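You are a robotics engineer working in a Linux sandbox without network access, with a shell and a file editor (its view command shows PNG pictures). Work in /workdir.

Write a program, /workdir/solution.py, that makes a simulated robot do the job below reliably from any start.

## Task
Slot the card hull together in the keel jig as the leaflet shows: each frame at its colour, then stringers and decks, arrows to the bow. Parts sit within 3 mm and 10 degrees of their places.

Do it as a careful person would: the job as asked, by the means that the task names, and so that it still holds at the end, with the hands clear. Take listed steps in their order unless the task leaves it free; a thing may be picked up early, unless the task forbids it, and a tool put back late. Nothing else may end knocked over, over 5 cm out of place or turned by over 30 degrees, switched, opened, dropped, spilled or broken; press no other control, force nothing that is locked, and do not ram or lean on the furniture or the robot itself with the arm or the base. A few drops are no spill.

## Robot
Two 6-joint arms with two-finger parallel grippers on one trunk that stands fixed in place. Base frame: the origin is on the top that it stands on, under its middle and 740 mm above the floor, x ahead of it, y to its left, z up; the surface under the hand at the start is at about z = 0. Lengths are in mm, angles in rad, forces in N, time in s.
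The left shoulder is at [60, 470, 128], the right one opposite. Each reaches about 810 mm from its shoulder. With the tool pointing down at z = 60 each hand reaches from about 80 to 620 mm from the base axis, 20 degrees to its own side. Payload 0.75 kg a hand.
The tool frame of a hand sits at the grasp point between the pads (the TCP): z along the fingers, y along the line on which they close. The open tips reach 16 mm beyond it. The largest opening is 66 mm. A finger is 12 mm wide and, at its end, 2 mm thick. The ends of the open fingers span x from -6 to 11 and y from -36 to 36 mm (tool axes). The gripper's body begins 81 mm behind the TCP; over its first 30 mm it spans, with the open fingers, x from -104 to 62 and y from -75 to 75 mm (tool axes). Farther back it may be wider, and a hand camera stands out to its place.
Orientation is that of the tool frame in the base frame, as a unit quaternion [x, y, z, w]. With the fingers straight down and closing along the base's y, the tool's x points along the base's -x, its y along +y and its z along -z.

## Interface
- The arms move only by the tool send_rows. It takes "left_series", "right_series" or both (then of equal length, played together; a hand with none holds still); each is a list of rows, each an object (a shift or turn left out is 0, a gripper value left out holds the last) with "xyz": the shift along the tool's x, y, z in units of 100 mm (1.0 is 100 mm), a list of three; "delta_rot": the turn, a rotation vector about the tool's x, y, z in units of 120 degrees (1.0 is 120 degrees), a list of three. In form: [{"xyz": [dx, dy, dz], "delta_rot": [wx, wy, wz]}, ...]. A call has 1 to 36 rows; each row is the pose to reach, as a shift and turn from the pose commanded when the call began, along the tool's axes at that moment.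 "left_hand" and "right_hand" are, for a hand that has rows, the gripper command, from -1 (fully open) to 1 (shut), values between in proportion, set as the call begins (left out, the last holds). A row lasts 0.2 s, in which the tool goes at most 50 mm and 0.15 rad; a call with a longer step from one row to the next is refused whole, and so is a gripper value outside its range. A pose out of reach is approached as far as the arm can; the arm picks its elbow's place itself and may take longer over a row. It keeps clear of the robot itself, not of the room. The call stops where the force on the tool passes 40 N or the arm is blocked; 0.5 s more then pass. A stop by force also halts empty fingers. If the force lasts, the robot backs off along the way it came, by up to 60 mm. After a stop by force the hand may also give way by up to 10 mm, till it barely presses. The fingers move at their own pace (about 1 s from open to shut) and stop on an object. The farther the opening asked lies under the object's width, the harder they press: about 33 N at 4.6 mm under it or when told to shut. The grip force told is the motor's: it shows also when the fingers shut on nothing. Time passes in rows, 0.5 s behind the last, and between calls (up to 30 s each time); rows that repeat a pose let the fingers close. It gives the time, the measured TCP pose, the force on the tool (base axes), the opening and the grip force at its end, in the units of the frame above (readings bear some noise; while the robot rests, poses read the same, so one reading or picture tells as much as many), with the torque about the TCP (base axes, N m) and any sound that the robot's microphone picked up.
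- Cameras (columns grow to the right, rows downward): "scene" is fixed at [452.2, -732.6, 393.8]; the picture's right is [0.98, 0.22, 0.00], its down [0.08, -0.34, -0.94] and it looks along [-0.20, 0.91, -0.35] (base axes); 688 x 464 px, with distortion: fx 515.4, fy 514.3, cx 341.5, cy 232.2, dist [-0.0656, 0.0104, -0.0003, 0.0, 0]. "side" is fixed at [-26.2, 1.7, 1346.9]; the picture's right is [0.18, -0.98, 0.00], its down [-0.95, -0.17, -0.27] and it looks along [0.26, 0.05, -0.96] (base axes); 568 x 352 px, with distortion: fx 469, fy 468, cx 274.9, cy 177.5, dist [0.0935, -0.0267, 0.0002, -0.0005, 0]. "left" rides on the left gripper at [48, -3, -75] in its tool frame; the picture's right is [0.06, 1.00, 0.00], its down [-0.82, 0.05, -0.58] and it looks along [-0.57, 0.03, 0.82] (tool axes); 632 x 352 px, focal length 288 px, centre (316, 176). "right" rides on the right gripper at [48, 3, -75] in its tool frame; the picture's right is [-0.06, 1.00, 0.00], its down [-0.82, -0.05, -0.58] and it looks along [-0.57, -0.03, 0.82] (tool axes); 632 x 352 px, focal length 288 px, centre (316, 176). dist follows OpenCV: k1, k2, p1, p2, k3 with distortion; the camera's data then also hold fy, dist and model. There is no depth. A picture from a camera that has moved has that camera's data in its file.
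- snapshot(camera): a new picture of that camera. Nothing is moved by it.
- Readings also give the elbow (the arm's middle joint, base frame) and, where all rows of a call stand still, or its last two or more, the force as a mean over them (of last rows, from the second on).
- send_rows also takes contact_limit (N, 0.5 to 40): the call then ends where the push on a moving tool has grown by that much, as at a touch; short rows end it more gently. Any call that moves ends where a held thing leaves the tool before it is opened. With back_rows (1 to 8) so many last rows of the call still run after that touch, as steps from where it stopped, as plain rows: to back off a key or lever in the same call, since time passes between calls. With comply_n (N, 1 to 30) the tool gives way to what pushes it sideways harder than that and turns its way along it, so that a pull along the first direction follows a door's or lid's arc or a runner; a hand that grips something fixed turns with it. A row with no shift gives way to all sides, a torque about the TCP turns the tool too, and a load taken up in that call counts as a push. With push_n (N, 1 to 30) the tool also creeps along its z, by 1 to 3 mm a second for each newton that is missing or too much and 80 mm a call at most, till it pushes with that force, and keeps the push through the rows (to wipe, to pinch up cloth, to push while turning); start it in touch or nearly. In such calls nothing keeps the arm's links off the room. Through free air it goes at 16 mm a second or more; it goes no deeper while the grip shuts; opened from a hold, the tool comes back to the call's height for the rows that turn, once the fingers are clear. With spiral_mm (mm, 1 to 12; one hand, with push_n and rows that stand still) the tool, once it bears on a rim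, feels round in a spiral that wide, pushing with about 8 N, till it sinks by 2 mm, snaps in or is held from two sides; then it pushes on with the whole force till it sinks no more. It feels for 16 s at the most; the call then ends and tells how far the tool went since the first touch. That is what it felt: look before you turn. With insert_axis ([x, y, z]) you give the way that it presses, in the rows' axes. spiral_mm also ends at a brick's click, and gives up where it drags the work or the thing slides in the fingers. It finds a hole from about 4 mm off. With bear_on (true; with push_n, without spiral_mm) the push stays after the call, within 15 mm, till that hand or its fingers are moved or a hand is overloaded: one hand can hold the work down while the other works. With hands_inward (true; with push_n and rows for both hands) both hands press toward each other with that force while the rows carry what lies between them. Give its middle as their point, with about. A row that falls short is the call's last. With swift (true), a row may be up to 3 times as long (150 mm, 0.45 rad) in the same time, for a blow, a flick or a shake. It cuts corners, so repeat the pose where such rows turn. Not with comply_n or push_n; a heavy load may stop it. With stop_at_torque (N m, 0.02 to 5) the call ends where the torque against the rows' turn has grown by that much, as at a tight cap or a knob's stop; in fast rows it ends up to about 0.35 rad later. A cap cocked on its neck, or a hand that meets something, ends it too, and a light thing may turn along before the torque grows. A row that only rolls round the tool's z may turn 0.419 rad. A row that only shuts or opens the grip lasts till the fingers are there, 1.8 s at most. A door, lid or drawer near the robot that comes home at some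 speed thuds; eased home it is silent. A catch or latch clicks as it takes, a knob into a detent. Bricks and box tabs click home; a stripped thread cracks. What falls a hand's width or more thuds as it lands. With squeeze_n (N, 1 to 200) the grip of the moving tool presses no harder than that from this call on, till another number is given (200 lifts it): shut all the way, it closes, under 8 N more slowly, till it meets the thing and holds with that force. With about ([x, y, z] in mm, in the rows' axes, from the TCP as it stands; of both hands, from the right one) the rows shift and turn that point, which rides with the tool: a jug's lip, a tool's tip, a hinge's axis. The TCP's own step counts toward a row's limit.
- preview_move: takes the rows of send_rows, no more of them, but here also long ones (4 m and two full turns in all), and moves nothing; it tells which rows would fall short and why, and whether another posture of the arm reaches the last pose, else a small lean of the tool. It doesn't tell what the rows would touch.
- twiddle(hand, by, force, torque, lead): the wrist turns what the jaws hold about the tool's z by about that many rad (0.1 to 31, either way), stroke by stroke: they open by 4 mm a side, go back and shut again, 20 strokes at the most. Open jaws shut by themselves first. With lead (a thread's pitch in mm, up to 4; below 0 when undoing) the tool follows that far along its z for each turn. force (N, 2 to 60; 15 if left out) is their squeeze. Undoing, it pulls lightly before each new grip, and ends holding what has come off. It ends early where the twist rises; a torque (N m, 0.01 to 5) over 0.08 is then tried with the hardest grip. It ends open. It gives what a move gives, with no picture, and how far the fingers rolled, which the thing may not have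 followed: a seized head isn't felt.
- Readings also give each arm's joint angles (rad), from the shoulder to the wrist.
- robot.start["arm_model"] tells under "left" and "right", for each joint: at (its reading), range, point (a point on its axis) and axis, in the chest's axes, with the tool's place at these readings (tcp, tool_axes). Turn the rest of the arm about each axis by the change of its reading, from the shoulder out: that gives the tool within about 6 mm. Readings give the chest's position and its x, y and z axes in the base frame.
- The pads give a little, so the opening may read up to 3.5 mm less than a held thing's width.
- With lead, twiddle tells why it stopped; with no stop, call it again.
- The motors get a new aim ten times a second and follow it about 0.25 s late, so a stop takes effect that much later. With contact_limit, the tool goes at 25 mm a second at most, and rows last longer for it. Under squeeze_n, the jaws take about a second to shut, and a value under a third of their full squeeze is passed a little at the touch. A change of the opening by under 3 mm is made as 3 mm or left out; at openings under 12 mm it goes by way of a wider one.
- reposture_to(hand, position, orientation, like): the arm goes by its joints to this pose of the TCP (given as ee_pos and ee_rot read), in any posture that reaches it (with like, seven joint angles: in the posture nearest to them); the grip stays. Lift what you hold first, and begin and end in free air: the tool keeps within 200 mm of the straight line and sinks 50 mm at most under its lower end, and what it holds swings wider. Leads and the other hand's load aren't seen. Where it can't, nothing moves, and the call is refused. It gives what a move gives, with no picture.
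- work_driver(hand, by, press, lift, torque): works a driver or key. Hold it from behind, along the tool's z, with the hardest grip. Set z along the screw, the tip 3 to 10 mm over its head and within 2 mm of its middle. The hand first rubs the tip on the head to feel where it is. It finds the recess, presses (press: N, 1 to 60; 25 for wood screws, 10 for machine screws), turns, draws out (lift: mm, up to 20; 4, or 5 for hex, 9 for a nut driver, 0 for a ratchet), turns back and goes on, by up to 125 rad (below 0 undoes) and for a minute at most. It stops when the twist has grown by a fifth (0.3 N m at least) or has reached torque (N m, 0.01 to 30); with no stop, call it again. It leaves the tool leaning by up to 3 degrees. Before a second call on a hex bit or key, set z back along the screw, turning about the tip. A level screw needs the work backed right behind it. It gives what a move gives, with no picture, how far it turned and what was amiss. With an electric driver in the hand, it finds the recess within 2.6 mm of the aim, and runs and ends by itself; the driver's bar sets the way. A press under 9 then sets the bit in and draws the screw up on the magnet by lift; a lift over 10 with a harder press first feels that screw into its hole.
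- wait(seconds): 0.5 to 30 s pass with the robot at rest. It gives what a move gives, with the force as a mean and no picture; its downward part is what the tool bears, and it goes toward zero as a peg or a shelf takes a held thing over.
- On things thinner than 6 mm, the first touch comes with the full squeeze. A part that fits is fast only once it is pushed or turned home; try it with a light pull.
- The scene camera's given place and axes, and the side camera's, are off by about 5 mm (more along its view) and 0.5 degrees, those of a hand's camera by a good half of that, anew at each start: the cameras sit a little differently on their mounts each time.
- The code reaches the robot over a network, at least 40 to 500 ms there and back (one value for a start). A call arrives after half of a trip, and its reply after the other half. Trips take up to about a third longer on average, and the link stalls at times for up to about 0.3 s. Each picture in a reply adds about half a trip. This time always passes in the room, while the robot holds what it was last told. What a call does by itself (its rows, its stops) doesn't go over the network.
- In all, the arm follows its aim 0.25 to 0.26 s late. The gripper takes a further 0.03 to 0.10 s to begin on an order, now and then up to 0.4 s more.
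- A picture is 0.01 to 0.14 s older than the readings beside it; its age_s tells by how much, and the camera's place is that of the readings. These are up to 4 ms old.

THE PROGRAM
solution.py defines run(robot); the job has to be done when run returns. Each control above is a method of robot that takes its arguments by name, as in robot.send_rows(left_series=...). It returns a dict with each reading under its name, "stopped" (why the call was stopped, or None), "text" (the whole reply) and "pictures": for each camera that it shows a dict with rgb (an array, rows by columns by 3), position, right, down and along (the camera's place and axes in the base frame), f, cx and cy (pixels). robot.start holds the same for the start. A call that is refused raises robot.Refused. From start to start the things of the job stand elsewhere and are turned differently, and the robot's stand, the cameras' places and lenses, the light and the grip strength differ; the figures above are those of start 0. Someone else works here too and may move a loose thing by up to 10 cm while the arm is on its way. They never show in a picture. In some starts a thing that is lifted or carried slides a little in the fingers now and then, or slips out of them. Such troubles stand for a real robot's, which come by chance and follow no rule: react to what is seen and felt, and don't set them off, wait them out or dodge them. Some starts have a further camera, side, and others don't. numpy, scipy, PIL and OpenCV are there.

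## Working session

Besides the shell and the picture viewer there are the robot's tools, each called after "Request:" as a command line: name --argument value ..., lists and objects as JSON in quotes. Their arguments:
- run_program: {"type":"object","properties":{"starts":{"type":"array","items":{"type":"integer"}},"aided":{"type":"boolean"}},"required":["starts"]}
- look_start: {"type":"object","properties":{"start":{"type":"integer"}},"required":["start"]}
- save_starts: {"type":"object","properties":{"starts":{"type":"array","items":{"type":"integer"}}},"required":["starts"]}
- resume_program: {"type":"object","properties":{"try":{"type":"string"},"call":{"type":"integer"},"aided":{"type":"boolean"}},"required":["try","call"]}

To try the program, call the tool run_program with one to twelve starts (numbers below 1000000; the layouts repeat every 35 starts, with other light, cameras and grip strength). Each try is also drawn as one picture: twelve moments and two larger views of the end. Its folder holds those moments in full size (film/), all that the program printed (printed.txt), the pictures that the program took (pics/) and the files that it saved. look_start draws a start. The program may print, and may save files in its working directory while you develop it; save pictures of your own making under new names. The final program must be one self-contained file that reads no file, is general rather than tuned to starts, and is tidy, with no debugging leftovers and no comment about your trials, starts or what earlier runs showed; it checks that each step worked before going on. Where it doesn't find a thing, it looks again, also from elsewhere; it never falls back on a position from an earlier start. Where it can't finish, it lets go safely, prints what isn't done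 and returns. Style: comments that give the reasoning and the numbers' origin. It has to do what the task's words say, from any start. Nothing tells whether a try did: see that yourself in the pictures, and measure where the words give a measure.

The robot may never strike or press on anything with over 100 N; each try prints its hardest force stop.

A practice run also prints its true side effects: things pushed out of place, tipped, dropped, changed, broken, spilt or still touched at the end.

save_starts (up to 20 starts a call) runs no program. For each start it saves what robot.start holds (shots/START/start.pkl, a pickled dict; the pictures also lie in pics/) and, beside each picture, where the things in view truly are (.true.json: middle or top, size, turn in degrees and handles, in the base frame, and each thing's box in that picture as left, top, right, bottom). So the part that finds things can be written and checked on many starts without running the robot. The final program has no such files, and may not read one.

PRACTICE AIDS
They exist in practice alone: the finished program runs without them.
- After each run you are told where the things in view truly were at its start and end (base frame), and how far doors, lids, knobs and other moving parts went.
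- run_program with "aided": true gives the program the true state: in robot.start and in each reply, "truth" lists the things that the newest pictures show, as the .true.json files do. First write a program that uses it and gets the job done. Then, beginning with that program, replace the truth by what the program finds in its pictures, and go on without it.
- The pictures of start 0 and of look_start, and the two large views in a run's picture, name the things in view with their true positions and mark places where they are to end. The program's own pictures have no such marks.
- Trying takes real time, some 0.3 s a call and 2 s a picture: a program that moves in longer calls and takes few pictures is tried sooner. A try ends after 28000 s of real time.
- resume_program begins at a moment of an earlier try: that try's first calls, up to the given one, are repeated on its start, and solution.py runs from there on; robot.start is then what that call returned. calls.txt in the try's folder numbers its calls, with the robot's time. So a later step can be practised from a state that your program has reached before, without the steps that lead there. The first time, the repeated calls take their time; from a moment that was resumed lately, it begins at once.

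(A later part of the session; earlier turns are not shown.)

```bash
cd /workdir; cat dev/kin.py dev/vis.py dev/par.py; cat solution.py
```

```text
import numpy as np, pickle
from scipy.spatial.transform import Rotation as Rot
DOWN = np.array([[-1.,0,0],[0,1,0],[0,0,-1]])
def Rz(d): return Rot.from_euler('z', d, degrees=True).as_matrix()
def Ry(d): return Rot.from_euler('y', d, degrees=True).as_matrix()
def Rx(d): return Rot.from_euler('x', d, degrees=True).as_matrix()
def rv(w): return Rot.from_rotvec(w).as_matrix()
def lg(R): return Rot.from_matrix(R).as_rotvec()
def T(R=np.eye(3), p=(0,0,0)):
    M=np.eye(4); M[:3,:3]=R; M[:3,3]=p; return M
inv=np.linalg.inv
J6=[0,1,3,4,5,6]
class Kin:
    def __init__(s, start, name):
        m=start['arm_model'][name]
        s.q0=np.array(m['at'])[J6]; s.rng=np.array(m['range'])[J6]
        c=np.array([0,0,128.])
        s.pt=np.array(m['point'])[J6]+c; s.ax=np.array(m['axis'])[J6]; s.ax/=np.linalg.norm(s.ax,axis=1)[:,None]
        s.T0=T(Rot.from_matrix(np.array(m['tool_axes']).T).as_matrix(), np.array(m['tcp'])+c)
    def fk(s,q,jac=False):
        M=np.eye(4); A=[];P=[]
        for i in range(6):
            A.append(M[:3,:3]@s.ax[i]); P.append(M[:3,:3]@s.pt[i]+M[:3,3])
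            R=rv(s.ax[i]*(q[i]-s.q0[i])); M=M@T(R,s.pt[i]-R@s.pt[i])
        M=M@s.T0
        if not jac: return M
        A=np.array(A);P=np.array(P)
        return M, np.vstack([np.cross(A,M[:3,3]-P).T, A.T])
    def ik(s,G,q):
        q=np.array(q,float)
        for _ in range(60):
            M,J=s.fk(q,True); e=np.r_[G[:3,3]-M[:3,3], lg(G[:3,:3]@M[:3,:3].T)]
            if np.abs(e[:3]).max()<1e-3 and np.abs(e[3:]).max()<1e-5:
                return q if np.all(q>s.rng[:,0]) and np.all(q<s.rng[:,1]) else None
            d=np.linalg.solve(J,e); q+=d*min(1,0.3/np.abs(d).max())
        return None
def read_T(r,name): return T(Rot.from_quat(r[name+'_ee_rot']).as_matrix(), r[name+'_ee_pos'])
def read_q(r,name): return np.array(r[name+'_joint angles'])[J6]

class Log:
    """Robot wrapper that records every call."""
    def __init__(s, robot):
        s._r=robot; s.start=robot.start; s.Refused=robot.Refused; s.f=open('log.pkl','wb'); s.put('start',{},robot.start)
    def put(s,n,k,r): pickle.dump((n,k,r),s.f); s.f.flush()
    def note(s,n,v): s.put('note',n,v)
    def __getattr__(s,n):
        def f(**k):
            try: r=getattr(s._r,n)(**k)
            except s._r.Refused as e:
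                s.put(n,k,{'refused':str(e)}); raise
            s.put(n,k,r); return r
        return f
def load(d):
    out=[]
    with open(d+'/log.pkl','rb') as f:
        while True:
            try: out.append(pickle.load(f))
            except EOFError: return out

class Arm:
    def __init__(s, robot, name):
        s.robot, s.name = robot, name
        s.k=Kin(robot.start,name); s.C=read_T(robot.start,name); s.q=read_q(robot.start,name)
    def go(s, p, R, grip=None, step=40, hold=1, quiet=False, **kw):
        G=T(R,p); q=s.k.ik(G,s.q)
        if q is None: print('unreachable',p); return None
        D=inv(s.C)@G; d=D[:3,3]; w=lg(D[:3,:3])
        n = int(max(1, np.ceil(np.linalg.norm(d)/step), np.ceil(np.linalg.norm(w)/0.14)))
        rows = [{'xyz': list(d*min(i, n)/n/100), 'delta_rot': list(w*min(i, n)/n/np.radians(120))} for i in range(1, n+1+hold)]
        a = {s.name+'_series': rows}
        if grip is not None: a[s.name+'_hand'] = grip
        r = s.robot.send_rows(**a, **kw)
        s.C=G; s.q=q; M=read_T(r,s.name)
        s.robot.note('cmd',(s.name,G,q))
        if not quiet: print(s.name[0], np.round(p,1), 'err', (M[:3,3]-p).round(1), 'dq', (1000*(read_q(r,s.name)-q)).round(0), 'F', r[s.name+'_force'], r['stopped'], r['time'])
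        return r
import numpy as np, cv2
from scipy.spatial import ConvexHull
from scipy.spatial.transform import Rotation as Rot
from kin import T, rv, lg, inv, Rx, Ry, Rz, DOWN

PAINT = dict(none=(128,128,128), table=(235,205,150), mat=(62,115,80), wood=(200,150,90), block=(205,160,95), card=(150,120,75), flute=(170,140,100), grey=(140,135,120),
             steel=(200,195,185), finger=(35,33,30), red=(200,30,20), orange=(225,110,30), yellow=(225,185,40), green=(25,125,80), teal=(30,145,150),
             blue=(35,70,170), purple=(105,50,140), pink=(225,135,160), black=(45,42,40), white=(225,220,210), lawn=(35,170,105), slate=(135,135,130), ink=(30,30,30), paper=(205,195,175))

class Shape:
    def __init__(s):
        s.faces=[]; s.paint=[]; s.normal=[]; s.e=[]; s.lift=[]
    def face(s, pts, paint, normal, lift=0.0):
        s.faces.append(np.asarray(pts,float)); s.paint.append(paint); s.normal.append(normal); s.lift.append(lift); return len(s.faces)-1
    def prism(s, poly, axis, lo, hi, paint, rim=None, edges=True):
        poly=np.array(poly,float); n=len(poly)
        others=[k for k in range(3) if k!=axis]
        turn=np.sign(np.sum(poly[:,0]*np.roll(poly[:,1],-1)-poly[:,1]*np.roll(poly[:,0],-1)))
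        A=np.insert(poly,axis,lo,1); B=np.insert(poly,axis,hi,1); u=np.eye(3)[axis]
        a=s.face(A,paint,-u); b=s.face(B,paint,u)
        for i in range(n):
            j=(i+1)%n; d=poly[j]-poly[i]; nn=np.insert(turn*np.array([d[1],-d[0]])/np.linalg.norm(d),axis,0)
            f=s.face([A[i],A[j],B[j],B[i]],rim or paint,nn)
            if edges: s.e+=[(A[i],A[j],a,f),(B[i],B[j],b,f),(A[j],B[j],f,b+1+j)]
        return s
    def box(s,x,y,z,paint,**k): return s.prism([(x[0],y[0]),(x[1],y[0]),(x[1],y[1]),(x[0],y[1])],2,z[0],z[1],paint,**k)
    def decal(s, poly, axis, at, sign, paint, edges=True, lift=0.3):
        P=np.insert(np.array(poly,float),axis,at,1); f=s.face(P,paint,sign*np.eye(3)[axis],lift)
        if edges: s.e+=[(P[i-1],P[i],f,f) for i in range(len(P))]
        return s
    def hull(s, pts, paint, edges=True):
        pts=np.array(pts,float); h=ConvexHull(pts); b=len(s.faces)
        for tri,eq in zip(h.simplices,h.equations): s.face(pts[tri],paint,eq[:3])
        for i,(tri,nb) in enumerate(zip(h.simplices,h.neighbors)):
            s.e+=[(pts[tri[k-1]],pts[tri[k-2]],b+i,b+nb[k]) for k in range(3) if nb[k]>i and edges]
        return s
    def done(s):
        s.V=np.vstack(s.faces); s.cut=np.cumsum([0]+[len(f) for f in s.faces]); s.N=np.array(s.normal,float)
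        s.colour=np.log(np.array([PAINT[p] for p in s.paint])+10.); s.lift=np.array(s.lift)
        s.P0=np.array([e[0] for e in s.e]).reshape(-1,3); s.P1=np.array([e[1] for e in s.e]).reshape(-1,3); s.F=np.array([e[2:] for e in s.e],int).reshape(-1,2)
        return s

NEAR=12.
def clip_near(P):
    out=[]
    for a,b in zip(P,np.roll(P,-1,0)):
        if a[2]>=NEAR: out.append(a)
        if (a[2]>=NEAR)!=(b[2]>=NEAR): out.append(a+(b-a)*(NEAR-a[2])/(b[2]-a[2]))
    return np.array(out)

LUMA=np.array([[1,1,1],[1,-1,0],[1,1,-2]])/np.sqrt([[3],[2],[6]])
class View:
    def __init__(s,pic):
        s.rgb=pic['rgb']; s.h,s.w=s.rgb.shape[:2]; s.f=pic['f']; s.c=np.array([pic['cx'],pic['cy']])-0.5
        s.read=T(Rot.from_matrix(np.array([pic['right'],pic['down'],pic['along']]).T).as_matrix(), pic['position'])
        s.img=cv2.GaussianBlur(s.rgb.astype(np.float32),(0,0),0.6)
    def px(s,P): return s.f*P[...,:2]/P[...,2:]+s.c
    def render(s,items):
        """items: (shape, pose in the camera's frame). Gives the face number at each pixel."""
        ids=np.full((s.h,s.w),-1,np.int32); near=np.zeros((s.h,s.w),np.float32); base=0
        xs=((np.arange(s.w)-s.c[0])/s.f).astype(np.float32); ys=((np.arange(s.h)-s.c[1])/s.f).astype(np.float32)[:,None]
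        for sh,M in items:
            V=sh.V@M[:3,:3].T+M[:3,3]; N=sh.N@M[:3,:3].T; d=np.sum(N*V[sh.cut[:-1]],1)
            U=s.px(np.c_[V[:,:2],np.maximum(V[:,2],NEAR)])
            lo=np.minimum.reduceat(U,sh.cut[:-1]); hi=np.maximum.reduceat(U,sh.cut[:-1])
            zlo=np.minimum.reduceat(V[:,2],sh.cut[:-1]); zhi=np.maximum.reduceat(V[:,2],sh.cut[:-1])
            for k in np.flatnonzero((d<-0.5)&(zhi>NEAR)&((zlo<NEAR)|((hi>0).all(1)&(lo<(s.w,s.h)).all(1)))):
                u=U[sh.cut[k]:sh.cut[k+1]] if zlo[k]>=NEAR else s.px(clip_near(V[sh.cut[k]:sh.cut[k+1]]))
                x0,y0=np.maximum(u.min(0),0).astype(int); x1,y1=np.minimum(u.max(0)+2,(s.w,s.h)).astype(int)
                if x1<=x0 or y1<=y0: continue
                m=np.zeros((y1-y0,x1-x0),np.uint8); cv2.fillPoly(m,[np.round((u-(x0,y0))*16).astype(np.int32)],1,shift=4)
                n=(N[k]/(d[k]+sh.lift[k])).astype(np.float32)
                z=np.minimum(n[0]*xs[x0:x1]+n[1]*ys[y0:y1]+n[2],1/max(zlo[k]-2,NEAR))
                m=m.view(bool)&(z>near[y0:y1,x0:x1])
                near[y0:y1,x0:x1][m]=z[m]; ids[y0:y1,x0:x1][m]=base+k
            base+=len(sh.faces)
        return ids,near
    def samples(s,items,up,step=5.,use=None):
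        ids,near=s.render(items)
        col=np.vstack([sh.colour+np.log(0.72+0.28*np.clip(sh.N@M[:3,:3].T@up,-0.3,1))[:,None] for sh,M in items]+[np.zeros((1,3))])
        paint=np.array([p for sh,_ in items for p in sh.paint]+['none'])
        out=[]; base=0
        for b,(sh,M) in enumerate(items):
            if len(sh.F) and (use is None or use[b]):
                R,t=M[:3,:3],M[:3,3]; A=sh.P0@R.T+t; B=sh.P1@R.T+t
                front=np.sum(sh.N[sh.F]@R.T*A[:,None],2)<0
                crease=np.sum(sh.N[sh.F[:,0]]*sh.N[sh.F[:,1]],1)<0.8
                ok=((front[:,0]!=front[:,1])|(front[:,0]&(crease|(sh.F[:,0]==sh.F[:,1]))))&(np.maximum(A[:,2],B[:,2])>NEAR)
                E=np.flatnonzero(ok); A,B=A[E],B[E]
                dz=B[:,2]-A[:,2]; tc=(NEAR-A[:,2])/np.where(np.abs(dz)<1e-9,1e-9,dz)
                A,B=np.where(A[:,2:]<NEAR,A+(B-A)*tc[:,None],A),np.where(B[:,2:]<NEAR,A+(B-A)*tc[:,None],B)
                a,c=s.px(A),s.px(B); ln=np.linalg.norm(c-a,axis=1)
                cnt=np.where(ln<3.5,0,np.maximum(1,(ln-2)//step)).astype(int)
                i=np.repeat(np.arange(len(E)),cnt); fr=(np.arange(len(i))-np.repeat(np.cumsum(cnt)-cnt,cnt)+0.5)/cnt[i]
                u=a[i]+(c-a)[i]*fr[:,None]
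                k=((u>3)&(u<(s.w-4,s.h-4))).all(1); i,fr,u=i[k],fr[k],u[k]
                tg=(c-a)[i]/ln[i,None]; n=np.c_[-tg[:,1],tg[:,0]]
                w=fr/B[i,2]/(fr/B[i,2]+(1-fr)/A[i,2]); P=A[i]+(B-A)[i]*w[:,None]
                side=[np.round(u+o*n).astype(int) for o in (-1.6,1.6)]
                fa,fb=[ids[q[:,1],q[:,0]] for q in side]; za,zb=[near[q[:,1],q[:,0]] for q in side]
                own=sh.F[E[i]]+base; oa=(own==fa[:,None]).any(1); ob=(own==fb[:,None]).any(1)
                lim=1/(P[:,2]*0.97-2)
                k=(fa!=fb)&(oa|ob)&(oa|(za<lim))&(ob|(zb<lim))
                out.append((np.full(k.sum(),b),E[i][k],(P[k]-t)@R,u[k],n[k],fa[k],fb[k]))
            base+=len(sh.faces)
        S=dict(zip(('body','edge','X','u','n','fa','fb'),[np.concatenate(x) for x in zip(*out)]))
        S['step']=(col[S['fb']]-col[S['fa']])@LUMA.T; S['pa'],S['pb']=paint[S['fa']],paint[S['fb']]
        S['ca'],S['cb']=col[S['fa']],col[S['fb']]
        return S,ids,col,paint
    def profile(s,S,reach):
        t=np.arange(-reach-1,reach+1.01,0.5); n=S['n']; tg=np.c_[n[:,1],-n[:,0]]; P=0
        for o in (-1.2,0,1.2):
            m=(S['u'][:,None]+o*tg[:,None]+t[None,:,None]*n[:,None]).astype(np.float32)
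            P=P+cv2.remap(s.img,m[...,0],m[...,1],cv2.INTER_LINEAR,borderMode=cv2.BORDER_REPLICATE)/3
        d=P[:,4:]-P[:,:-4]
        mean=cv2.blur(P,(9,1))[:,2:-2]
        g=(d/(mean+10))@LUMA.T*(0.5,1.5,1.5)
        e=S['step']*(0.5,1.5,1.5); e[:,0]*=0.6
        size=np.linalg.norm(e,axis=1); known=(size>0.2)&(S['pa']!='none')&(S['pb']!='none')&(S['pa']!=S['pb'])
        mag=np.linalg.norm(g,axis=2)
        cos=np.einsum('nsk,nk->ns',g,e/np.maximum(size,1e-6)[:,None])/np.maximum(mag,1e-6)
        gate=np.where(known[:,None],np.clip(cos*1.2+0.3,0,1),0.5)
        return t[2:-2],np.linalg.norm(d@LUMA.T*(0.7,1.3,1.3),axis=2),mag,gate
def peaks(t,raw,mag,gate,keep=4):
    a,b,c=raw[:,:-2],raw[:,1:-1],raw[:,2:]; m=mag[:,1:-1]**2
    sc=np.where((b>=a)&(b>c),gate[:,1:-1]*m/(m+0.12**2),0)
    pos=t[1:-1]+0.25*(a-c)/np.minimum(a-2*b+c,-1e-9)
    o=np.argsort(-sc,1)[:,:keep]
    sc=np.take_along_axis(sc,o,1)
    return np.where(sc>0,np.take_along_axis(pos,o,1),0),sc
def move(x): return T(rv(x[3:]),x[:3])
def pjac(view,P,n):
    """change of the pixel along n for a shift of the point (camera frame)"""
    return view.f/P[:,2:]*np.c_[n,-np.sum(n*P[:,:2],1)/P[:,2]]
def assign(res,sc,sig):
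    """res: offsets of the candidates from the model. Gives target offset and weight."""
    w=sc*np.exp(-0.5*(res/sig)**2); tot=w.sum(1)
    return (w*res).sum(1)/np.maximum(tot,1e-9), tot/(tot+0.15)
def overlay(view,S,res=None,w=None,sc=2):
    im=cv2.resize(np.ascontiguousarray(view.rgb[:,:,::-1]),None,fx=sc,fy=sc,interpolation=cv2.INTER_CUBIC)
    for i,(u,n) in enumerate(zip(S['u'],S['n'])):
        c=(255,255,0) if w is None else ((0,255,0) if w[i]>0.5 else (255,0,255))
        t=np.array([n[1],-n[0]])*1.2; a=((u+t+0.5)*sc-0.5)*16; b=((u-t+0.5)*sc-0.5)*16
        cv2.line(im,tuple(a.astype(int)),tuple(b.astype(int)),c,1,cv2.LINE_AA,4)
    return im
from vis import *
NAMES=['red','orange','yellow','green','teal','blue','purple','pink','black']
RACKY=dict(blue=-160,yellow=-120,pink=-80,red=-40,black=0,green=40,purple=80,orange=120,teal=160)
HALF=dict(red=21,orange=32,yellow=39,green=44,teal=46,blue=46,purple=45,pink=42,black=38)
P0=dict(mx0=-180,mx1=170,my0=-360,my1=360,jx=-118,jw=32,jy0=-220,jy1=202,jh=12,c0=-171,c1=0,c2=129,cl=11,ci=2.3,co=12,ch=16,ccx=3.5,ccz=4,
  ss0=-217,ss1=-211,ssw=13,ssh=22,bs0=186,bs1=192,bsw=13,bsh=10,scx=22.5,sc0=-208,sc1=190,scr=3.5,
  rw=35,rl=187,rh=6,bi=4.5,bo=10.5,bw=25,bh=22,rsx=29,rsy=181,
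  ty=96,tl=11,tx0=60,tx1=152,ti=3.5,to=11,th=14,tki=3.5,tko=11,tkh=26,
  k_st=-210,k_bt=210,k_bb=180,k_h=55,k_s0=155,k_p=42,k_sw=2.3,k_sd=28,k_cy=3,k_cz=4,k_tw=7,k_tt=4,k_tc=2,q_w=7,q_z0=8,q_z1=22,
  f_k1=0.85,f_z1=25,f_k2=0.5,f_z2=6,f_k3=0.2,f_sx=24,f_sw=2.3,f_sd=16,f_cx=3,f_cz=4,f_kw=2.3,f_kd=25,s_c=3)
P0.update(ss2=-205.5,ssc=4,bs2=180.5,ax=-21,aw=7,ay0=177,ay1=191,bcx=2,bcz=3,tcx=2,tcz=3,df1=44,df2=39,df3=32.3,dm1=45,ds1=36,ds3=38,ds2=42,d_t=3,d_sw=2.3,d_sl=6.3,d_aw=3.5,d_a0=8,d_a1=15.5,d_kx=12,d_ky=9,d_h=19)
P0.update({k+n:0 for k in('Dx','Dy','Da') for n in('bow','fore','middle','stern')}); P0.update({'fb_'+n:HALF[n]*0.58 for n in HALF}); P0.update({'fm_'+n:HALF[n]*0.86 for n in HALF})
def disc(x,y,r,n=8): return [(x+r*np.cos(a),y+r*np.sin(a)) for a in np.arange(n)*2*np.pi/n]
def mirror(h): return h+[(-x,z) for x,z in h[::-1]]
def bench(p):
    g=type('o',(),p); s=Shape()
    s.decal([(-900,-900),(900,-900),(900,900),(-900,900)],2,0,1,'table',edges=False,lift=-0.3)
    s.decal([(g.mx0,g.my0),(g.mx1,g.my0),(g.mx1,g.my1),(g.mx0,g.my1)],2,0,1,'mat',lift=0)
    s.prism([(178,0),(328,260),(328,0)],1,-200,200,'none',edges=False)
    s.box((g.jx-g.jw,g.jx+g.jw),(g.jy0,g.jy1),(0,g.jh),'wood')
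    for c in (g.c0,g.c1,g.c2):
        for k in (-1,1):
            s.prism([(g.jx+k*x,g.jh+z) for x,z in [(g.ci,0),(g.co,0),(g.co,g.ch),(g.ci+g.ccx,g.ch),(g.ci,g.ch-g.ccz)]],1,c-g.cl,c+g.cl,'block')
    s.prism([(y,g.jh+z) for y,z in [(g.ss0,0),(g.ss2,0),(g.ss2,g.ssh-g.ssc),(g.ss1,g.ssh),(g.ss0,g.ssh)]],0,g.jx-g.ssw,g.jx+g.ssw,'block')
    s.prism([(y,g.jh+z) for y,z in [(g.bs2,0),(g.bs1,0),(g.bs1,g.bsh),(g.bs0,g.bsh)]],0,g.jx-g.bsw,g.jx+g.bsw,'block')
    s.decal([(g.jx+g.ax-g.aw,g.ay0),(g.jx+g.ax+g.aw,g.ay0),(g.jx+g.ax,g.ay1)],2,g.jh,1,'red',lift=0.1)
    for k in (-1,1):
        for y in (g.sc0,g.sc1): s.decal(disc(g.jx+k*g.scx,y,g.scr,6),2,g.jh+0.5,1,'steel')
        for y in (-g.rsy,g.rsy): s.decal(disc(k*g.rsx,y,g.scr,6),2,g.rh+0.5,1,'steel')
    s.box((-g.rw,g.rw),(-g.rl,g.rl),(0,g.rh),'wood')
    for y in RACKY.values():
        for k in (-1,1): s.prism([(y+k*a,z) for a,z in [(g.bi,g.rh),(g.bo,g.rh),(g.bo,g.bh),(g.bi+g.bcx,g.bh),(g.bi,g.bh-g.bcz)]],0,-g.bw,g.bw,'block')
    for y in (-g.ty,g.ty):
        s.box((g.tx0,g.tx1),(y-g.tl,y+g.tl),(0,6),'wood')
        for x,i,o,h in ((74,g.ti,g.to,g.th),(106,g.ti,g.to,g.th),(138,g.tki,g.tko,g.tkh)):
            for k in (-1,1): s.prism([(x+k*a,z) for a,z in [(i,6),(o,6),(o,h),(i+g.tcx,h),(i,h-g.tcz)]],1,y-g.tl,y+g.tl,'block')
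    return s.done()
def frame(p,n):
    g=type('o',(),p); w=HALF[n]; s=Shape()
    h=[(g.f_kw,g.f_kd),(g.f_kw,4),(g.f_kw+3,0),(p['fb_'+n],0),(p['fm_'+n],g.f_z1),(w,50)]
    if n not in('red','orange','black'):
        h+=[(g.f_sx+g.f_sw+g.f_cx,50),(g.f_sx+g.f_sw,50-g.f_cz),(g.f_sx+g.f_sw,50-g.f_sd),(g.f_sx-g.f_sw,50-g.f_sd),(g.f_sx-g.f_sw,50-g.f_cz),(g.f_sx-g.f_sw-g.f_cx,50)]
    return s.prism(mirror(h),1,-2,2,n).done()
def keel(p):
    g=type('o',(),p); s=Shape(); o=[(g.k_st,0),(g.k_bb,0),(g.k_bt,g.k_h)]
    for i,n in enumerate(NAMES):
        y=g.k_s0-i*g.k_p
        if i!=3:
            t=y+g.k_p/2+(p.get('k_t0',0) if i==0 else 0); o+=[(t+g.k_tw,g.k_h),(t+g.k_tw,60-g.k_tt),(t+g.k_tw-g.k_tc,60),(t-g.k_tw+g.k_tc,60),(t-g.k_tw,60-g.k_tt),(t-g.k_tw,g.k_h)]
        o+=[(y+g.k_sw+g.k_cy,g.k_h),(y+g.k_sw,g.k_h-g.k_cz),(y+g.k_sw,g.k_h-g.k_sd),(y-g.k_sw,g.k_h-g.k_sd),(y-g.k_sw,g.k_h-g.k_cz),(y-g.k_sw-g.k_cy,g.k_h)]
        for k in (-1,1): s.decal([(y-g.q_w,g.q_z0),(y+g.q_w,g.q_z0),(y+g.q_w,g.q_z1),(y-g.q_w,g.q_z1)],0,2*k,k,n)
    return s.prism(o+[(g.k_st,g.k_h)],0,-2,2,'card','flute').done()
def stringer(p):
    c=p['s_c']; return Shape().prism(mirror([(142.5-c,0),(142.5,c),(142.5,16)]),0,-2,2,'grey','flute').done()
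def deck(p,n):
    g=type('o',(),p); s=Shape()
    paint,side,slots={'bow':('red',[(31.5,-52),(2,52)],(10,-32)),'fore':('white',[(46,-62),(g.df1,-21),(g.df2,21),(g.df3,62)],(42,-42)),
      'middle':('lawn',[(g.dm1,-41),(46,0),(46,41)],(21,-21)),'stern':('slate',[(g.ds1,-51),(g.ds3,-32),(g.ds2,10),(45,51)],(31,-11))}[n]
    s.prism(mirror(side),2,0,g.d_t,paint,'card' if n=='white' else None); m=np.mean(slots)
    for y in slots: s.decal([(-g.d_sw,y-g.d_sl),(g.d_sw,y-g.d_sl),(g.d_sw,y+g.d_sl),(-g.d_sw,y+g.d_sl)],2,g.d_t,1,'none')
    if n!='bow': s.decal([(-g.d_aw,slots[0]+g.d_a0),(g.d_aw,slots[0]+g.d_a0),(0,slots[0]+g.d_a1)],2,g.d_t,1,'ink')
    return s.box((-g.d_kx,g.d_kx),(m-g.d_ky,m+g.d_ky),(g.d_t,g.d_h),'block').done()
DK=dict(bow=(295,-247,78),fore=(271,407,-32),middle=(138,-271,-72),stern=(115,129,46))
def world(p):
    return world0(p)+[(deck(p,n),T(Rz(a+90+p['Da'+n]),(x-335+p['Dx'+n],y-70+p['Dy'+n],0))) for n,(x,y,a) in DK.items()]
def world0(p):
    return [(bench(p),T())]+[(frame(p,n),T(p=(0,RACKY[n],6))) for n in NAMES]+[(keel(p),T(p=(138,5,6))),(stringer(p),T(p=(74,0,6))),(stringer(p),T(p=(106,0,6)))]
def finger_mask(pics):
    m=np.max([cv2.GaussianBlur(p['rgb'].max(2),(0,0),1) for p in pics],0)
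    a=np.percentile([p['rgb'].astype(float).sum(2) for p in pics],85,axis=0)
    m=cv2.morphologyEx((a<270).astype(np.uint8),cv2.MORPH_OPEN,np.ones((5,5)))
    return cv2.dilate(m,np.ones((9,9)))>0
def chroma(L): return (L@LUMA.T)[...,1:]
def coarse(v,items,C,mask,rolls=(-6,-4,-2,0,2,4,6),pad=44):
    """rotation of the camera from the best match of hue between a rendering and the picture"""
    it=[(sh,inv(C)@M) for sh,M in items]
    S,ids,col,paint=v.samples(it,C[2,:3],use=[0,1]+[0]*99)
    k=4; small=lambda a: cv2.resize(a.astype(np.float32),None,fx=1/k,fy=1/k,interpolation=cv2.INTER_AREA)
    mod=small(chroma(col[ids])); mv=small(paint[ids]!='none'); obs=small(chroma(np.log(v.img+10))); ov=small(~mask)
    obs-=np.average(obs.reshape(-1,2),0,ov.ravel()); 
    K=np.array([[v.f/k,0,(v.c[0]+.5)/k-.5],[0,v.f/k,(v.c[1]+.5)/k-.5],[0,0,1]])
    def score(w):
        H=K@rv(w).T@inv(K); m=cv2.warpPerspective(np.dstack([mod,mv]),H,obs.shape[1::-1]); wt=(m[...,2]*ov).ravel()
        a=m[...,:2].reshape(-1,2); b=obs.reshape(-1,2); a=a-wt@a/wt.sum(); b=b-wt@b/wt.sum()
        return wt@(a*b).sum(1)/np.sqrt((wt@(a*a).sum(1))*(wt@(b*b).sum(1)))
    best=np.zeros(3)
    for d,n in ((2,3),(0.8,2),(0.3,2)):
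        G=best+np.radians(d)*np.stack(np.meshgrid(*[np.arange(-n,n+1)]*3),-1).reshape(-1,3)
        sc=[score(w) for w in G]; best=G[np.argmax(sc)]
    return C@T(rv(best)),max(sc)
def measure(v,items,C,mask,reach,step=5):
    it=[(sh,inv(C)@M) for sh,M in items]
    S,ids,col,paint=v.samples(it,C[2,:3],step)
    q=np.round(S['u']).astype(int); k=~mask[q[:,1],q[:,0]]; S={a:b[k] for a,b in S.items()}
    S['pos'],S['sc']=peaks(*v.profile(S,reach))
    Ms=np.array([M for _,M in items])[S['body']]; S['W']=np.einsum('nij,nj->ni',Ms[:,:3,:3],S['X'])+Ms[:,:3,3]
    return S
def fitcam(v,items,C,mask,sched=((10,(6,4,3)),(6,(3,2,1.5)),(3,(1.5,1,0.8)))):
    C0=C
    for reach,sigs in sched:
        S=measure(v,items,C,mask,reach)
        for sig in np.repeat(sigs,3):
            P=(S['W']-C[:3,3])@C[:3,:3]; d=np.sum((v.px(P)-S['u'])*S['n'],1)
            r,w=assign(S['pos']-d[:,None],S['sc'],sig); j=pjac(v,P,S['n']); J=-np.c_[j,np.cross(P,j)]
            D=inv(C0)@C; x=np.r_[D[:3,3],lg(D[:3,:3])]; Pi=np.diag(1/np.array([4,4,4,.03,.03,.03])**2)*sig**2*3
            C=C@move(np.linalg.solve(J.T@(J*w[:,None])+Pi,J.T@(w*r)-Pi@x))
    return C,S,r,w
import sys; sys.path.insert(0,'/workdir/dev')
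from kin import *
np.set_printoptions(suppress=True, linewidth=200)
def run(robot):
    robot=Log(robot)
    L, R = Arm(robot, 'left'), Arm(robot, 'right')
    def look(a,p,Rm,grip=None):
        if a.go(np.array(p,float),Rm,grip) is not None: robot.snapshot(camera=a.name)
    R.go([250,-380,230], DOWN)
    # layout 13: keel 473,75 ; frames 335
    for p,Rm in [([230,200,200],DOWN),([200,70,200],DOWN),([170,70,120],DOWN),([190,250,80],DOWN),([190,200,70],DOWN),([190,70,70],DOWN),([190,-60,70],DOWN),
                 ([220,0,150],Ry(25)@DOWN),([220,200,150],Ry(25)@DOWN),
                 ([320,70,200],Ry(20)@DOWN),([330,200,130],Ry(20)@DOWN),([330,50,130],Ry(20)@DOWN),
                 ([400,200,120],DOWN),([400,100,120],DOWN),([400,20,120],DOWN),
                 ([420,230,90],Ry(-20)@DOWN),([420,130,90],Ry(-20)@DOWN),([420,30,90],Ry(-20)@DOWN),
                 ([335,300,110],Rz(-45)@DOWN),([335,290,110],Rz(-90)@DOWN),([335,290,80],Rz(-90)@Ry(-20)@DOWN),([420,250,110],Rz(-90)@DOWN),([430,190,110],Rz(-90)@DOWN),([220,300,110],Rz(-90)@DOWN),([220,280,70],Rz(-90)@DOWN),([220,130,70],Rz(-90)@DOWN),
                 ([271,407,130],Rz(-60)@Ry(15)@DOWN),([271,407,90],Ry(15)@DOWN),([115,129,130],Ry(15)@DOWN),([115,129,90],Rz(-45)@Ry(15)@DOWN),]:
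        look(L,p,Rm)
    L.go([250,380,230], DOWN)
    for p,Rm in [([295,-247,130],Ry(15)@DOWN),([295,-247,80],Rz(45)@Ry(15)@DOWN),([150,-240,130],Ry(15)@DOWN),([150,-240,90],Rz(45)@Ry(15)@DOWN),
                 ([200,-120,150],DOWN),([190,-120,70],DOWN),([220,-170,80],Rz(90)@DOWN),([335,-150,110],Rz(90)@DOWN),([335,-150,70],Rz(90)@Ry(-20)@DOWN),([420,-100,110],Rz(90)@DOWN),([420,-100,100],Ry(-20)@DOWN),([420,-30,100],Ry(-20)@DOWN),([330,-60,130],Ry(20)@DOWN),]:
        look(R,p,Rm)
    p=np.array([220,-50,200.])
    for g in [0,0.5,0.8,1]:
        r=R.go(p,DOWN,g,hold=7); robot.snapshot(camera='right'); print(r['right_opening'],r['right_grip_force'])
    # friction: staircases
    for ax in range(3):
        for d in [1,1,1,1,2,2,2,-1,-1,-1,-1,-2,-2,-2,-2,-2,-2]:
            p[ax]+=d*(2 if ax==2 else 1); R.go(p.copy(),DOWN)
    print(robot.wait(seconds=5)['text'])
    print(robot.preview_move(right_series=[{'xyz':[-4,0,0]}])['text'])
    r=robot.send_rows(right_series=[{'xyz':[-0.3*i,0,0]} for i in range(1,12)]); print(r['text'])
```

View /workdir/start0/pics/000_scene.png

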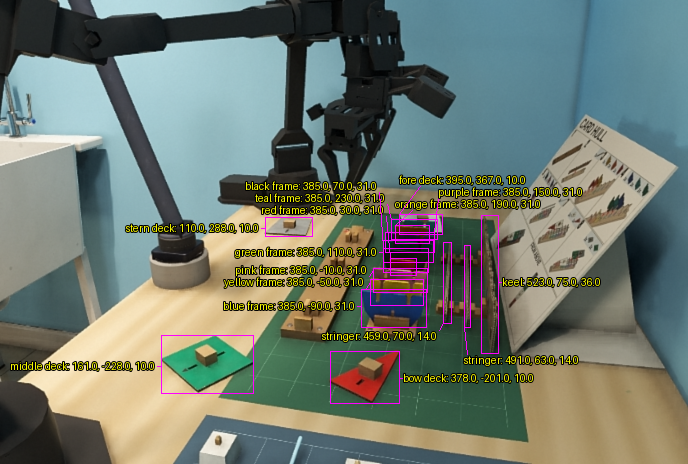

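```bash
cd /workdir; cat g/P.json; echo; cat dev/fing2.py dev/armerr.py dev/ba1.py; ls runs/004_start13/pics | head -80; cat mont.py; ls v
```

```text
{"mx0": -179.85170831769796, "mx1": 169.97333127173522, "my0": -359.77100989086983, "my1": 359.88330620167466, "jx": -117.98134284104832, "jw": 32.155324922448266, "jy0": -218.18403441069415, "jy1": 202.2236024678394, "jh": 13.770270739141079, "c0": -165.03703478866734, "c1": 2.9926869250648918, "c2": 129.00526876489013, "cl": 10.03928653912582, "ci": 2.1429233672458015, "co": 11.331455337543531, "ch": 16.943038668399307, "ccx": 2.924936244290006, "ccz": 3.230290010277202, "ss0": -215.79093423575887, "ss1": -209.6118312728237, "ssw": 12.039825613474646, "ssh": 17.910474189799032, "bs0": 186.58694139786797, "bs1": 191.76278168349856, "bsw": 12.052994114366893, "bsh": 10.009395206441472, "scx": 22.01054718779771, "sc0": -206.07967954307586, "sc1": 189.83947900622076, "scr": 3.8434829996114597, "rw": 35.18450646460627, "rl": 186.26324768901128, "rh": 5.9695010092447305, "bi": 2.3963436088213435, "bo": 11.661947116683715, "bw": 25.038634203454126, "bh": 21.94595600716902, "rsx": 29.014676598634527, "rsy": 179.9704096239072, "ty": 95.05890808318824, "tl": 11.104402724212227, "tx0": 60.012685902458, "tx1": 152.33480224104144, "ti": 2.4696753605351414, "to": 11.656887726466529, "th": 13.172692796664611, "tki": 2.178503547281937, "tko": 11.444425540408366, "tkh": 23.945387653267538, "k_st": -210.22181189566507, "k_bt": 209.74918743851157, "k_bb": 174.07443384081375, "k_h": 51.75583475655256, "k_s0": 145.0341077698471, "k_p": 42.0157747830817, "k_sw": 2.143224964292452, "k_sd": 26.469666409903553, "k_cy": 2.465020629209252, "k_cz": 3.7464590676844276, "k_tw": 6.179477463997032, "k_tt": 4.4540873418508955, "k_tc": 2.502566423786105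, "q_w": 7.913932195945471, "q_z0": 8.175785096328989, "q_z1": 24.96096622894225, "f_k1": 0.8602954568579795, "f_z1": 20.246102773138873, "f_k2": 0.6232734717800372, "f_z2": 4.109258554190506, "f_k3": 0.16015218938318287, "f_sx": 21.984049840805884, "f_sw": 2.3485080939418483, "f_sd": 16.048756894591104, "f_cx": 2.388541654736477, "f_cz": 4.360769797837032, "f_kw": 2.2470547068512046, "f_kd": 24.26997376645655, "s_c": 3.0251472556930215, "ss2": -205.67997931367282, "ssc": 4.24003065249774, "bs2": 179.65824952082514, "ax": -20.99752120185223, "aw": 7.056732930748649, "ay0": 176.0834394104277, "ay1": 191.35441717003943, "bcx": 2.8741992799872396, "bcz": 3.614037567950051, "tcx": 2.9202778287750735, "tcz": 3.5484319646001907, "df1": 44.39139104272975, "df2": 39.20134385185806, "df3": 32.33184630263032, "dm1": 44.89176690348799, "ds1": 36.17622828425077, "ds3": 38.09118561413497, "ds2": 41.97503545798258, "d_t": 3.7536383353795544, "d_sw": 2.288693477167461, "d_sl": 6.272700531613403, "d_aw": 3.670086105110864, "d_a0": 8.28101366332393, "d_a1": 16.14107988787486, "d_kx": 12.079057383464175, "d_ky": 9.075008084898915, "d_h": 18.76566122501242, "Dxbow": 0.23223867488717814, "Dxfore": 0.11582227473928255, "Dxmiddle": -0.3460232164017332, "Dxstern": -0.3037429210174948, "Dybow": 0.3405826514376494, "Dyfore": -0.39538726834261967, "Dymiddle": -0.3412771431889041, "Dystern": 0.18121552659710982, "Dabow": -0.523998235960881, "Dafore": -0.15799096168334106, "Damiddle": -0.24000499596548522, "Dastern": -0.06801284226261242, "fb_red": 9.804155360721305, "fb_orange": 21.104668984615753, "fb_yellow": 16.252376120377235, "fb_green": 20.688267030317423, "fb_teal": 24.833762381123194, "fb_blue": 26.69266862500527, "fb_purple": 27.007889872212722, "fb_pink": 24.920663491517853, "fb_black":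 22.016764009745202, "fm_red": 17.156748657673205, "fm_orange": 25.934843543050476, "fm_yellow": 32.53629462116169, "fm_green": 37.36082318421886, "fm_teal": 40.00050693831456, "fm_blue": 40.59790223475842, "fm_purple": 39.86636647120364, "fm_pink": 37.25403993297134, "fm_black": 33.30877505777545, "k_t0": -0.02040444673096793}
from par import *; from kin import *; from ba1 import bundle
np.set_printoptions(suppress=True,linewidth=200,precision=2)
st,D=pickle.load(open('../g/all.pkl','rb'))
def mount(r,c,p): return inv(read_T(r,c))@View(p).read
starts=[pickle.load(open(f'../shots/{s}/start.pkl','rb')) for s in range(35)]
MN={}
for c in('left','right'):
    Ms=[mount(r,c,r['pictures'][c]) for r in starts]; MN[c]=T(Rot.from_matrix([m[:3,:3] for m in Ms]).mean().as_matrix(),np.mean([m[:3,3] for m in Ms],0)); print(c,MN[c][:3,3],np.round(MN[c][:3,:3].T,4).tolist())
# three silhouette lines of a finger: outer front, tip, inner back
def lines(x): return [((x[0],x[1],x[2]),(x[3],x[4],-43)),((x[5],0,x[6]),(x[7],0,x[6])),((x[7],0,x[6]),(x[8],x[9],-45))]
x0=np.array([5.8,1,10.9,17.8,23,5.8,11,-4.1,-15,3.])
data=[(c,View(r['pictures'][c]),66,2*i+(c=='right')) for i,r in enumerate(starts) for c in('left','right')]+[('right',View(D[i][1]),o,70) for i,o in((32,66),(34,66),(43,33),(44,16.9),(45,5.9))]
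def geom(x,c,v,o,t):
    U=[];N=[];M=MN[c]@move(np.r_[t[:3],t[3:]/200])
    for k in(-1,1):
        for (a,b),fr,sg in zip(lines(x),(np.linspace(.03,.75,25),np.linspace(.15,.85,5),np.linspace(.03,.8,25)),(1,-1,-1)):
            P=np.array(a)+fr[:,None]*(np.array(b)-a); P[:,1]=k*(P[:,1]+o/2); u=v.px((P-M[:3,3])@M[:3,:3]); d=u[-1]-u[0]; d/=np.linalg.norm(d)
            U.append(u); N.append(np.tile(np.array([d[1],-d[0]])*k*sg,(len(u),1)))
    return np.vstack(U),np.vstack(N)
ts=np.zeros((71,6)); x=x0.copy()
for rnd,(reach,sig) in enumerate([(18,8),(18,5),(10,3),(6,2),(4,1),(3,1),(3,.7),(3,.7)]):
    H=np.zeros((10+426,)*2); g=np.zeros(436); tot=[]
    for c,v,o,k in data:
        u,n=geom(x,c,v,o,ts[k]); ok=((u>4)&(u<(628,348))).all(1); S=dict(u=u,n=n,step=np.tile([2.,0,0],(len(u),1)),pa=np.array(['a']*len(u)),pb=np.array(['b']*len(u)))
        pos,sc=peaks(*v.profile(S,reach)); r,w=assign(pos,sc,sig); w*=ok/(1+(r/sig)**2)
        J=np.zeros((len(u),436))
        for j in range(10): J[:,j]=np.sum((geom(x+np.eye(10)[j]*.01,c,v,o,ts[k])[0]-u)*n,1)/.01*(rnd>1)
        for j in range(6): J[:,10+6*k+j]=np.sum((geom(x,c,v,o,ts[k]+np.eye(6)[j]*.01)[0]-u)*n,1)/.01
        H+=J.T@(J*w[:,None]); g+=J.T@(w*r); tot.append((w.sum(),ok.sum(),w@r**2))
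    pr=np.r_[[1/5**2]*10,np.tile([1/2**2]*3+[1/.6**2]*3,71)]*(1 if rnd>1 else 10); d=np.linalg.solve(H+np.diag(pr),g-pr*np.r_[x-x0,ts.ravel()]); x+=d[:10]; ts+=d[10:].reshape(-1,6)
    t=np.sum(tot,0); print(x,t[0]/t[1],np.sqrt(t[2]/t[0]))
print(ts[:70:2].mean(0),ts[1:70:2].mean(0),ts[:70].std(0),np.abs(ts).max(0),ts[70],ts[27],ts[26])
from par import *; from kin import *
from scipy.optimize import least_squares
np.set_printoptions(suppress=True,linewidth=200,precision=2)
st,D=pickle.load(open('../g/all.pkl','rb')); D=D[:43]; Cs,mask=pickle.load(open('../g/cs.pkl','rb'))
B=T(p=(335,70,0))
for c in('left','right'):
    k=Kin(st,c); I=[i for i,d in enumerate(D) if d[0]==c]
    Ms=[inv(read_T(D[i][2],c))@View(D[i][1]).read for i in I]
    M=T(Rot.from_matrix([m[:3,:3] for m in Ms]).mean().as_matrix(),np.mean([m[:3,3] for m in Ms],0)); print(c,M[:3,3],np.std([m[:3,3] for m in Ms],0)); print(np.round(M[:3,:3].T,4).tolist())
    qs=[k.ik(View(D[i][1]).read@inv(M),read_q(D[i][2],c)) for i in I]
    print('ik-read',1000*np.mean([q-read_q(D[i][2],c) for q,i in zip(qs,I)],0),1000*np.std([q-read_q(D[i][2],c) for q,i in zip(qs,I)],0))
    def grav(q):
        F,J=k.fk(q,True); a=J[3:]; 
        return np.array([J[2,1]/500,J[2,2]/300,J[2,3]/100,J[2,4]/100])
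    def res(x,mode):
        out=[]
        for q,i in zip(qs,I):
            dq=x[:6]/1000; 
            if mode: dq=dq+np.r_[0,x[12:16]*grav(q),0]/1000
            E=inv(B@Cs[i])@k.fk(q+dq)@M@move(np.r_[x[6:9],x[9:12]/1000]); out.append(np.r_[E[:3,3],lg(E[:3,:3])*200])
        return np.r_[np.ravel(out),x/np.r_[[50]*6,[3]*3,[6]*3,[30]*4]*0.3]
    for mode in(0,1):
        s=least_squares(res,np.zeros(16),args=(mode,),loss='soft_l1',f_scale=0.5); r=s.fun[:-16].reshape(-1,6); print(mode,s.x,'\n',np.median(np.abs(r),0)*1.48)
    M2=M@move(np.r_[s.x[6:9],s.x[9:12]/1000])
    for q,i in zip(qs,I):
        qt=k.ik(B@Cs[i]@inv(M2),q); print(i,q.round(1),(1000*(qt-q)).round(0),'|',(1000*(qt-q)-s.x[:6]-np.r_[0,s.x[12:16]*grav(q),0]).round(0),np.round(r[I.index(i)],1))
from par import *; import pickle,time,sys,json,os
def bundle(views,Cs,masks,P,world,sched,fixed=(),psig=2.0):
    keys=[k for k in P if k not in fixed]; Pinit=dict(P)
    for reach,sigs in sched:
        items=world(P); Ss=[measure(v,items,C,m,reach,4) for v,C,m in zip(views,Cs,masks)]
        ends=lambda items: np.vstack([np.stack([sh.P0,sh.P1],1)@M[:3,:3].T+M[:3,3] for sh,M in items])
        E0=ends(items); off=np.cumsum([0]+[len(sh.P0) for sh,_ in items])
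        dE=np.stack([(ends(world({**P,k:P[k]+0.01}))-E0)/0.01 for k in keys],-1).astype(np.float32)
        for S in Ss:
            e=off[S['body']]+S['edge']; a,b=E0[e,0],E0[e,1]; f=(np.sum((S['W']-a)*(b-a),1)/np.sum((b-a)**2,1))[:,None,None].astype(np.float32)
            S['dW']=dE[e,0]*(1-f)+dE[e,1]*f
        dp=np.zeros(len(keys)); sg=np.array([0.1 if k.startswith('f_k') and k[-1].isdigit() else psig for k in keys])
        for sig in np.repeat(sigs,2):
            H=np.diag(sig**2/sg**2); g=-H@(dp+np.array([P[k]-Pinit[k] for k in keys])); back=[]; tot=[]
            for v,C,S in zip(views,Cs,Ss):
                Pc=(S['W']+S['dW']@dp-C[:3,3])@C[:3,:3]; d=np.sum((v.px(Pc)-S['u'])*S['n'],1)
                r,w=assign(S['pos']-d[:,None],S['sc'],sig); j=pjac(v,Pc,S['n']); Jc=-np.c_[j,np.cross(Pc,j)]
                Jp=np.einsum('ni,nik->nk',j@C[:3,:3].T,S['dW'])
                A=Jc.T@(Jc*w[:,None])+np.diag(1/np.array([4,4,4,.03,.03,.03])**2); B=Jc.T@(Jp*w[:,None]); a=Jc.T@(w*r); Ai=inv(A)
                H=H+Jp.T@(Jp*w[:,None])-B.T@Ai@B; g=g+Jp.T@(w*r)-B.T@Ai@a; back.append((Ai,B,a)); tot.append((w.sum(),len(w),w@r**2)); S['r'],S['w']=r,w
            x=np.linalg.solve(H,g); dp+=x
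            Cs=[C@move(Ai@(a-B@x)) for C,(Ai,B,a) in zip(Cs,back)]
        t=np.sum(tot,0); print(reach,sig,t[0]/t[1],np.sqrt(t[2]/t[0]))
        P={**P,**{k:P[k]+d for k,d in zip(keys,dp)}}
    sd=dict(zip(keys,np.sqrt(np.diag(inv(H)))))
    return P,Cs,Ss,sd
if __name__=='__main__':
    st,D=pickle.load(open('../g/all.pkl','rb')); D=D[:43]; Cs,mask=pickle.load(open('../g/cs.pkl','rb'))
    views=[View(p) for n,p,_ in D]; masks=[mask[n] for n,_,_ in D]
    P=dict(P0,k_s0=145,c0=-168,c2=133,mx0=-178,k_t0=0,k_h=54,f_k1=0.87,f_k2=0.55)
    if len(sys.argv)>1: P={**P,**json.load(open('../g/P.json')),**eval(sys.argv[1])}
    for it in range(2):
        items=world(P)
        if it or len(sys.argv)>1: # restart every view from the mean offset of its arm
            for c in ('left','right'):
                I=[i for i,d in enumerate(D) if d[0]==c]; B=T(p=(335,70,0))
                w=np.median([lg(Cs[i][:3,:3]@views[i].read[:3,:3].T) for i in I],0); t=np.median([Cs[i][:3,3]+B[:3,3]-views[i].read[:3,3] for i in I],0)
                for i in I:
                    a=fitcam(views[i],items,T(rv(w)@views[i].read[:3,:3],views[i].read[:3,3]+t-B[:3,3]),masks[i]); b=fitcam(views[i],items,Cs[i],masks[i])
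                    Cs[i]=max(a,b,key=lambda f:f[3].mean())[0]
        P,Cs,Ss,sd=bundle(views,Cs,masks,P,world,[(7,(3,2)),(5,(2,1.5)),(4,(1.5,1)),(3,(1,0.7))])
    print(', '.join(f'{k}={v:.2f}' for k,v in P.items()))
    json.dump(P,open('../g/P.json','w')); pickle.dump((Cs,mask),open('../g/cs.pkl','wb'))
    for i,(v,S) in enumerate(zip(views,Ss)): cv2.imwrite(f'../g/o{i}.png',overlay(v,S,S['r'],S['w']))
    print([round(S['w'].mean(),2).item() for S in Ss])
000_left.json
000_left.png
000_right.json
000_right.png
000_scene.json
000_scene.png
000_side.json
000_side.png
003_left.json
003_left.png
006_left.json
006_left.png
008_left.json
008_left.png
010_left.json
010_left.png
013_left.json
013_left.png
015_left.json
015_left.png
017_left.json
017_left.png
020_left.json
020_left.png
022_left.json
022_left.png
024_left.json
024_left.png
027_left.json
027_left.png
029_left.json
029_left.png
031_left.json
031_left.png
034_left.json
034_left.png
036_left.json
036_left.png
038_left.json
038_left.png
041_left.json
041_left.png
043_left.json
043_left.png
045_left.json
045_left.png
048_left.json
048_left.png
050_left.json
050_left.png
052_left.json
052_left.png
054_left.json
054_left.png
057_left.json
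057_left.png
059_left.json
059_left.png
062_left.json
062_left.png
064_left.json
064_left.png
067_left.json
067_left.png
069_left.json
069_left.png
072_left.json
072_left.png
075_right.json
075_right.png
078_right.json
078_right.png
080_right.json
080_right.png
082_right.json
082_right.png
085_right.json
085_right.png
087_right.json
087_right.png
import sys, cv2, numpy as np
# usage: mont.py out scale cols files...
out, sc, cols = sys.argv[1], float(sys.argv[2]), int(sys.argv[3])
ims=[]
for f in sys.argv[4:]:
    im=cv2.imread(f); im=cv2.resize(im,None,fx=sc,fy=sc,interpolation=cv2.INTER_CUBIC if sc>1 else cv2.INTER_AREA)
    cv2.putText(im,f.split('/')[-1][:-4],(3,14),0,0.5,(0,255,255),1)
    ims.append(im)
h=max(i.shape[0] for i in ims); w=max(i.shape[1] for i in ims)
ims=[cv2.copyMakeBorder(i,0,h-i.shape[0],0,w-i.shape[1],0) for i in ims]
while len(ims)%cols: ims.append(np.zeros_like(ims[0]))
cv2.imwrite(out,np.vstack([np.hstack(ims[i:i+cols]) for i in range(0,len(ims),cols)]))
a.png
b.png
m_scene.png
m_side.png
s0_left.png
s0_right.png
s0_scene.png
s0_side.png
```

```bash
cd /workdir; P=runs/004_start13/pics; ls $P | grep png | tr '\n' ' '; python mont.py v/a.png 1 3 $P/006_left.png $P/013_left.png $P/020_left.png $P/027_left.png $P/036_left.png $P/043_left.png $P/050_left.png $P/059_left.png $P/062_left.png $P/067_left.png $P/075_right.png $P/087_right.png
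```

```text
000_left.png 000_right.png 000_scene.png 000_side.png 003_left.png 006_left.png 008_left.png 010_left.png 013_left.png 015_left.png 017_left.png 020_left.png 022_left.png 024_left.png 027_left.png 029_left.png 031_left.png 034_left.png 036_left.png 038_left.png 041_left.png 043_left.png 045_left.png 048_left.png 050_left.png 052_left.png 054_left.png 057_left.png 059_left.png 062_left.png 064_left.png 067_left.png 069_left.png 072_left.png 075_right.png 078_right.png 080_right.png 082_right.png 085_right.png 087_right.png 090_right.png 092_right.png 094_right.png 097_right.png 099_right.png 101_right.png 104_right.png 106_right.png 109_right.png 112_right.png 114_right.png 
```

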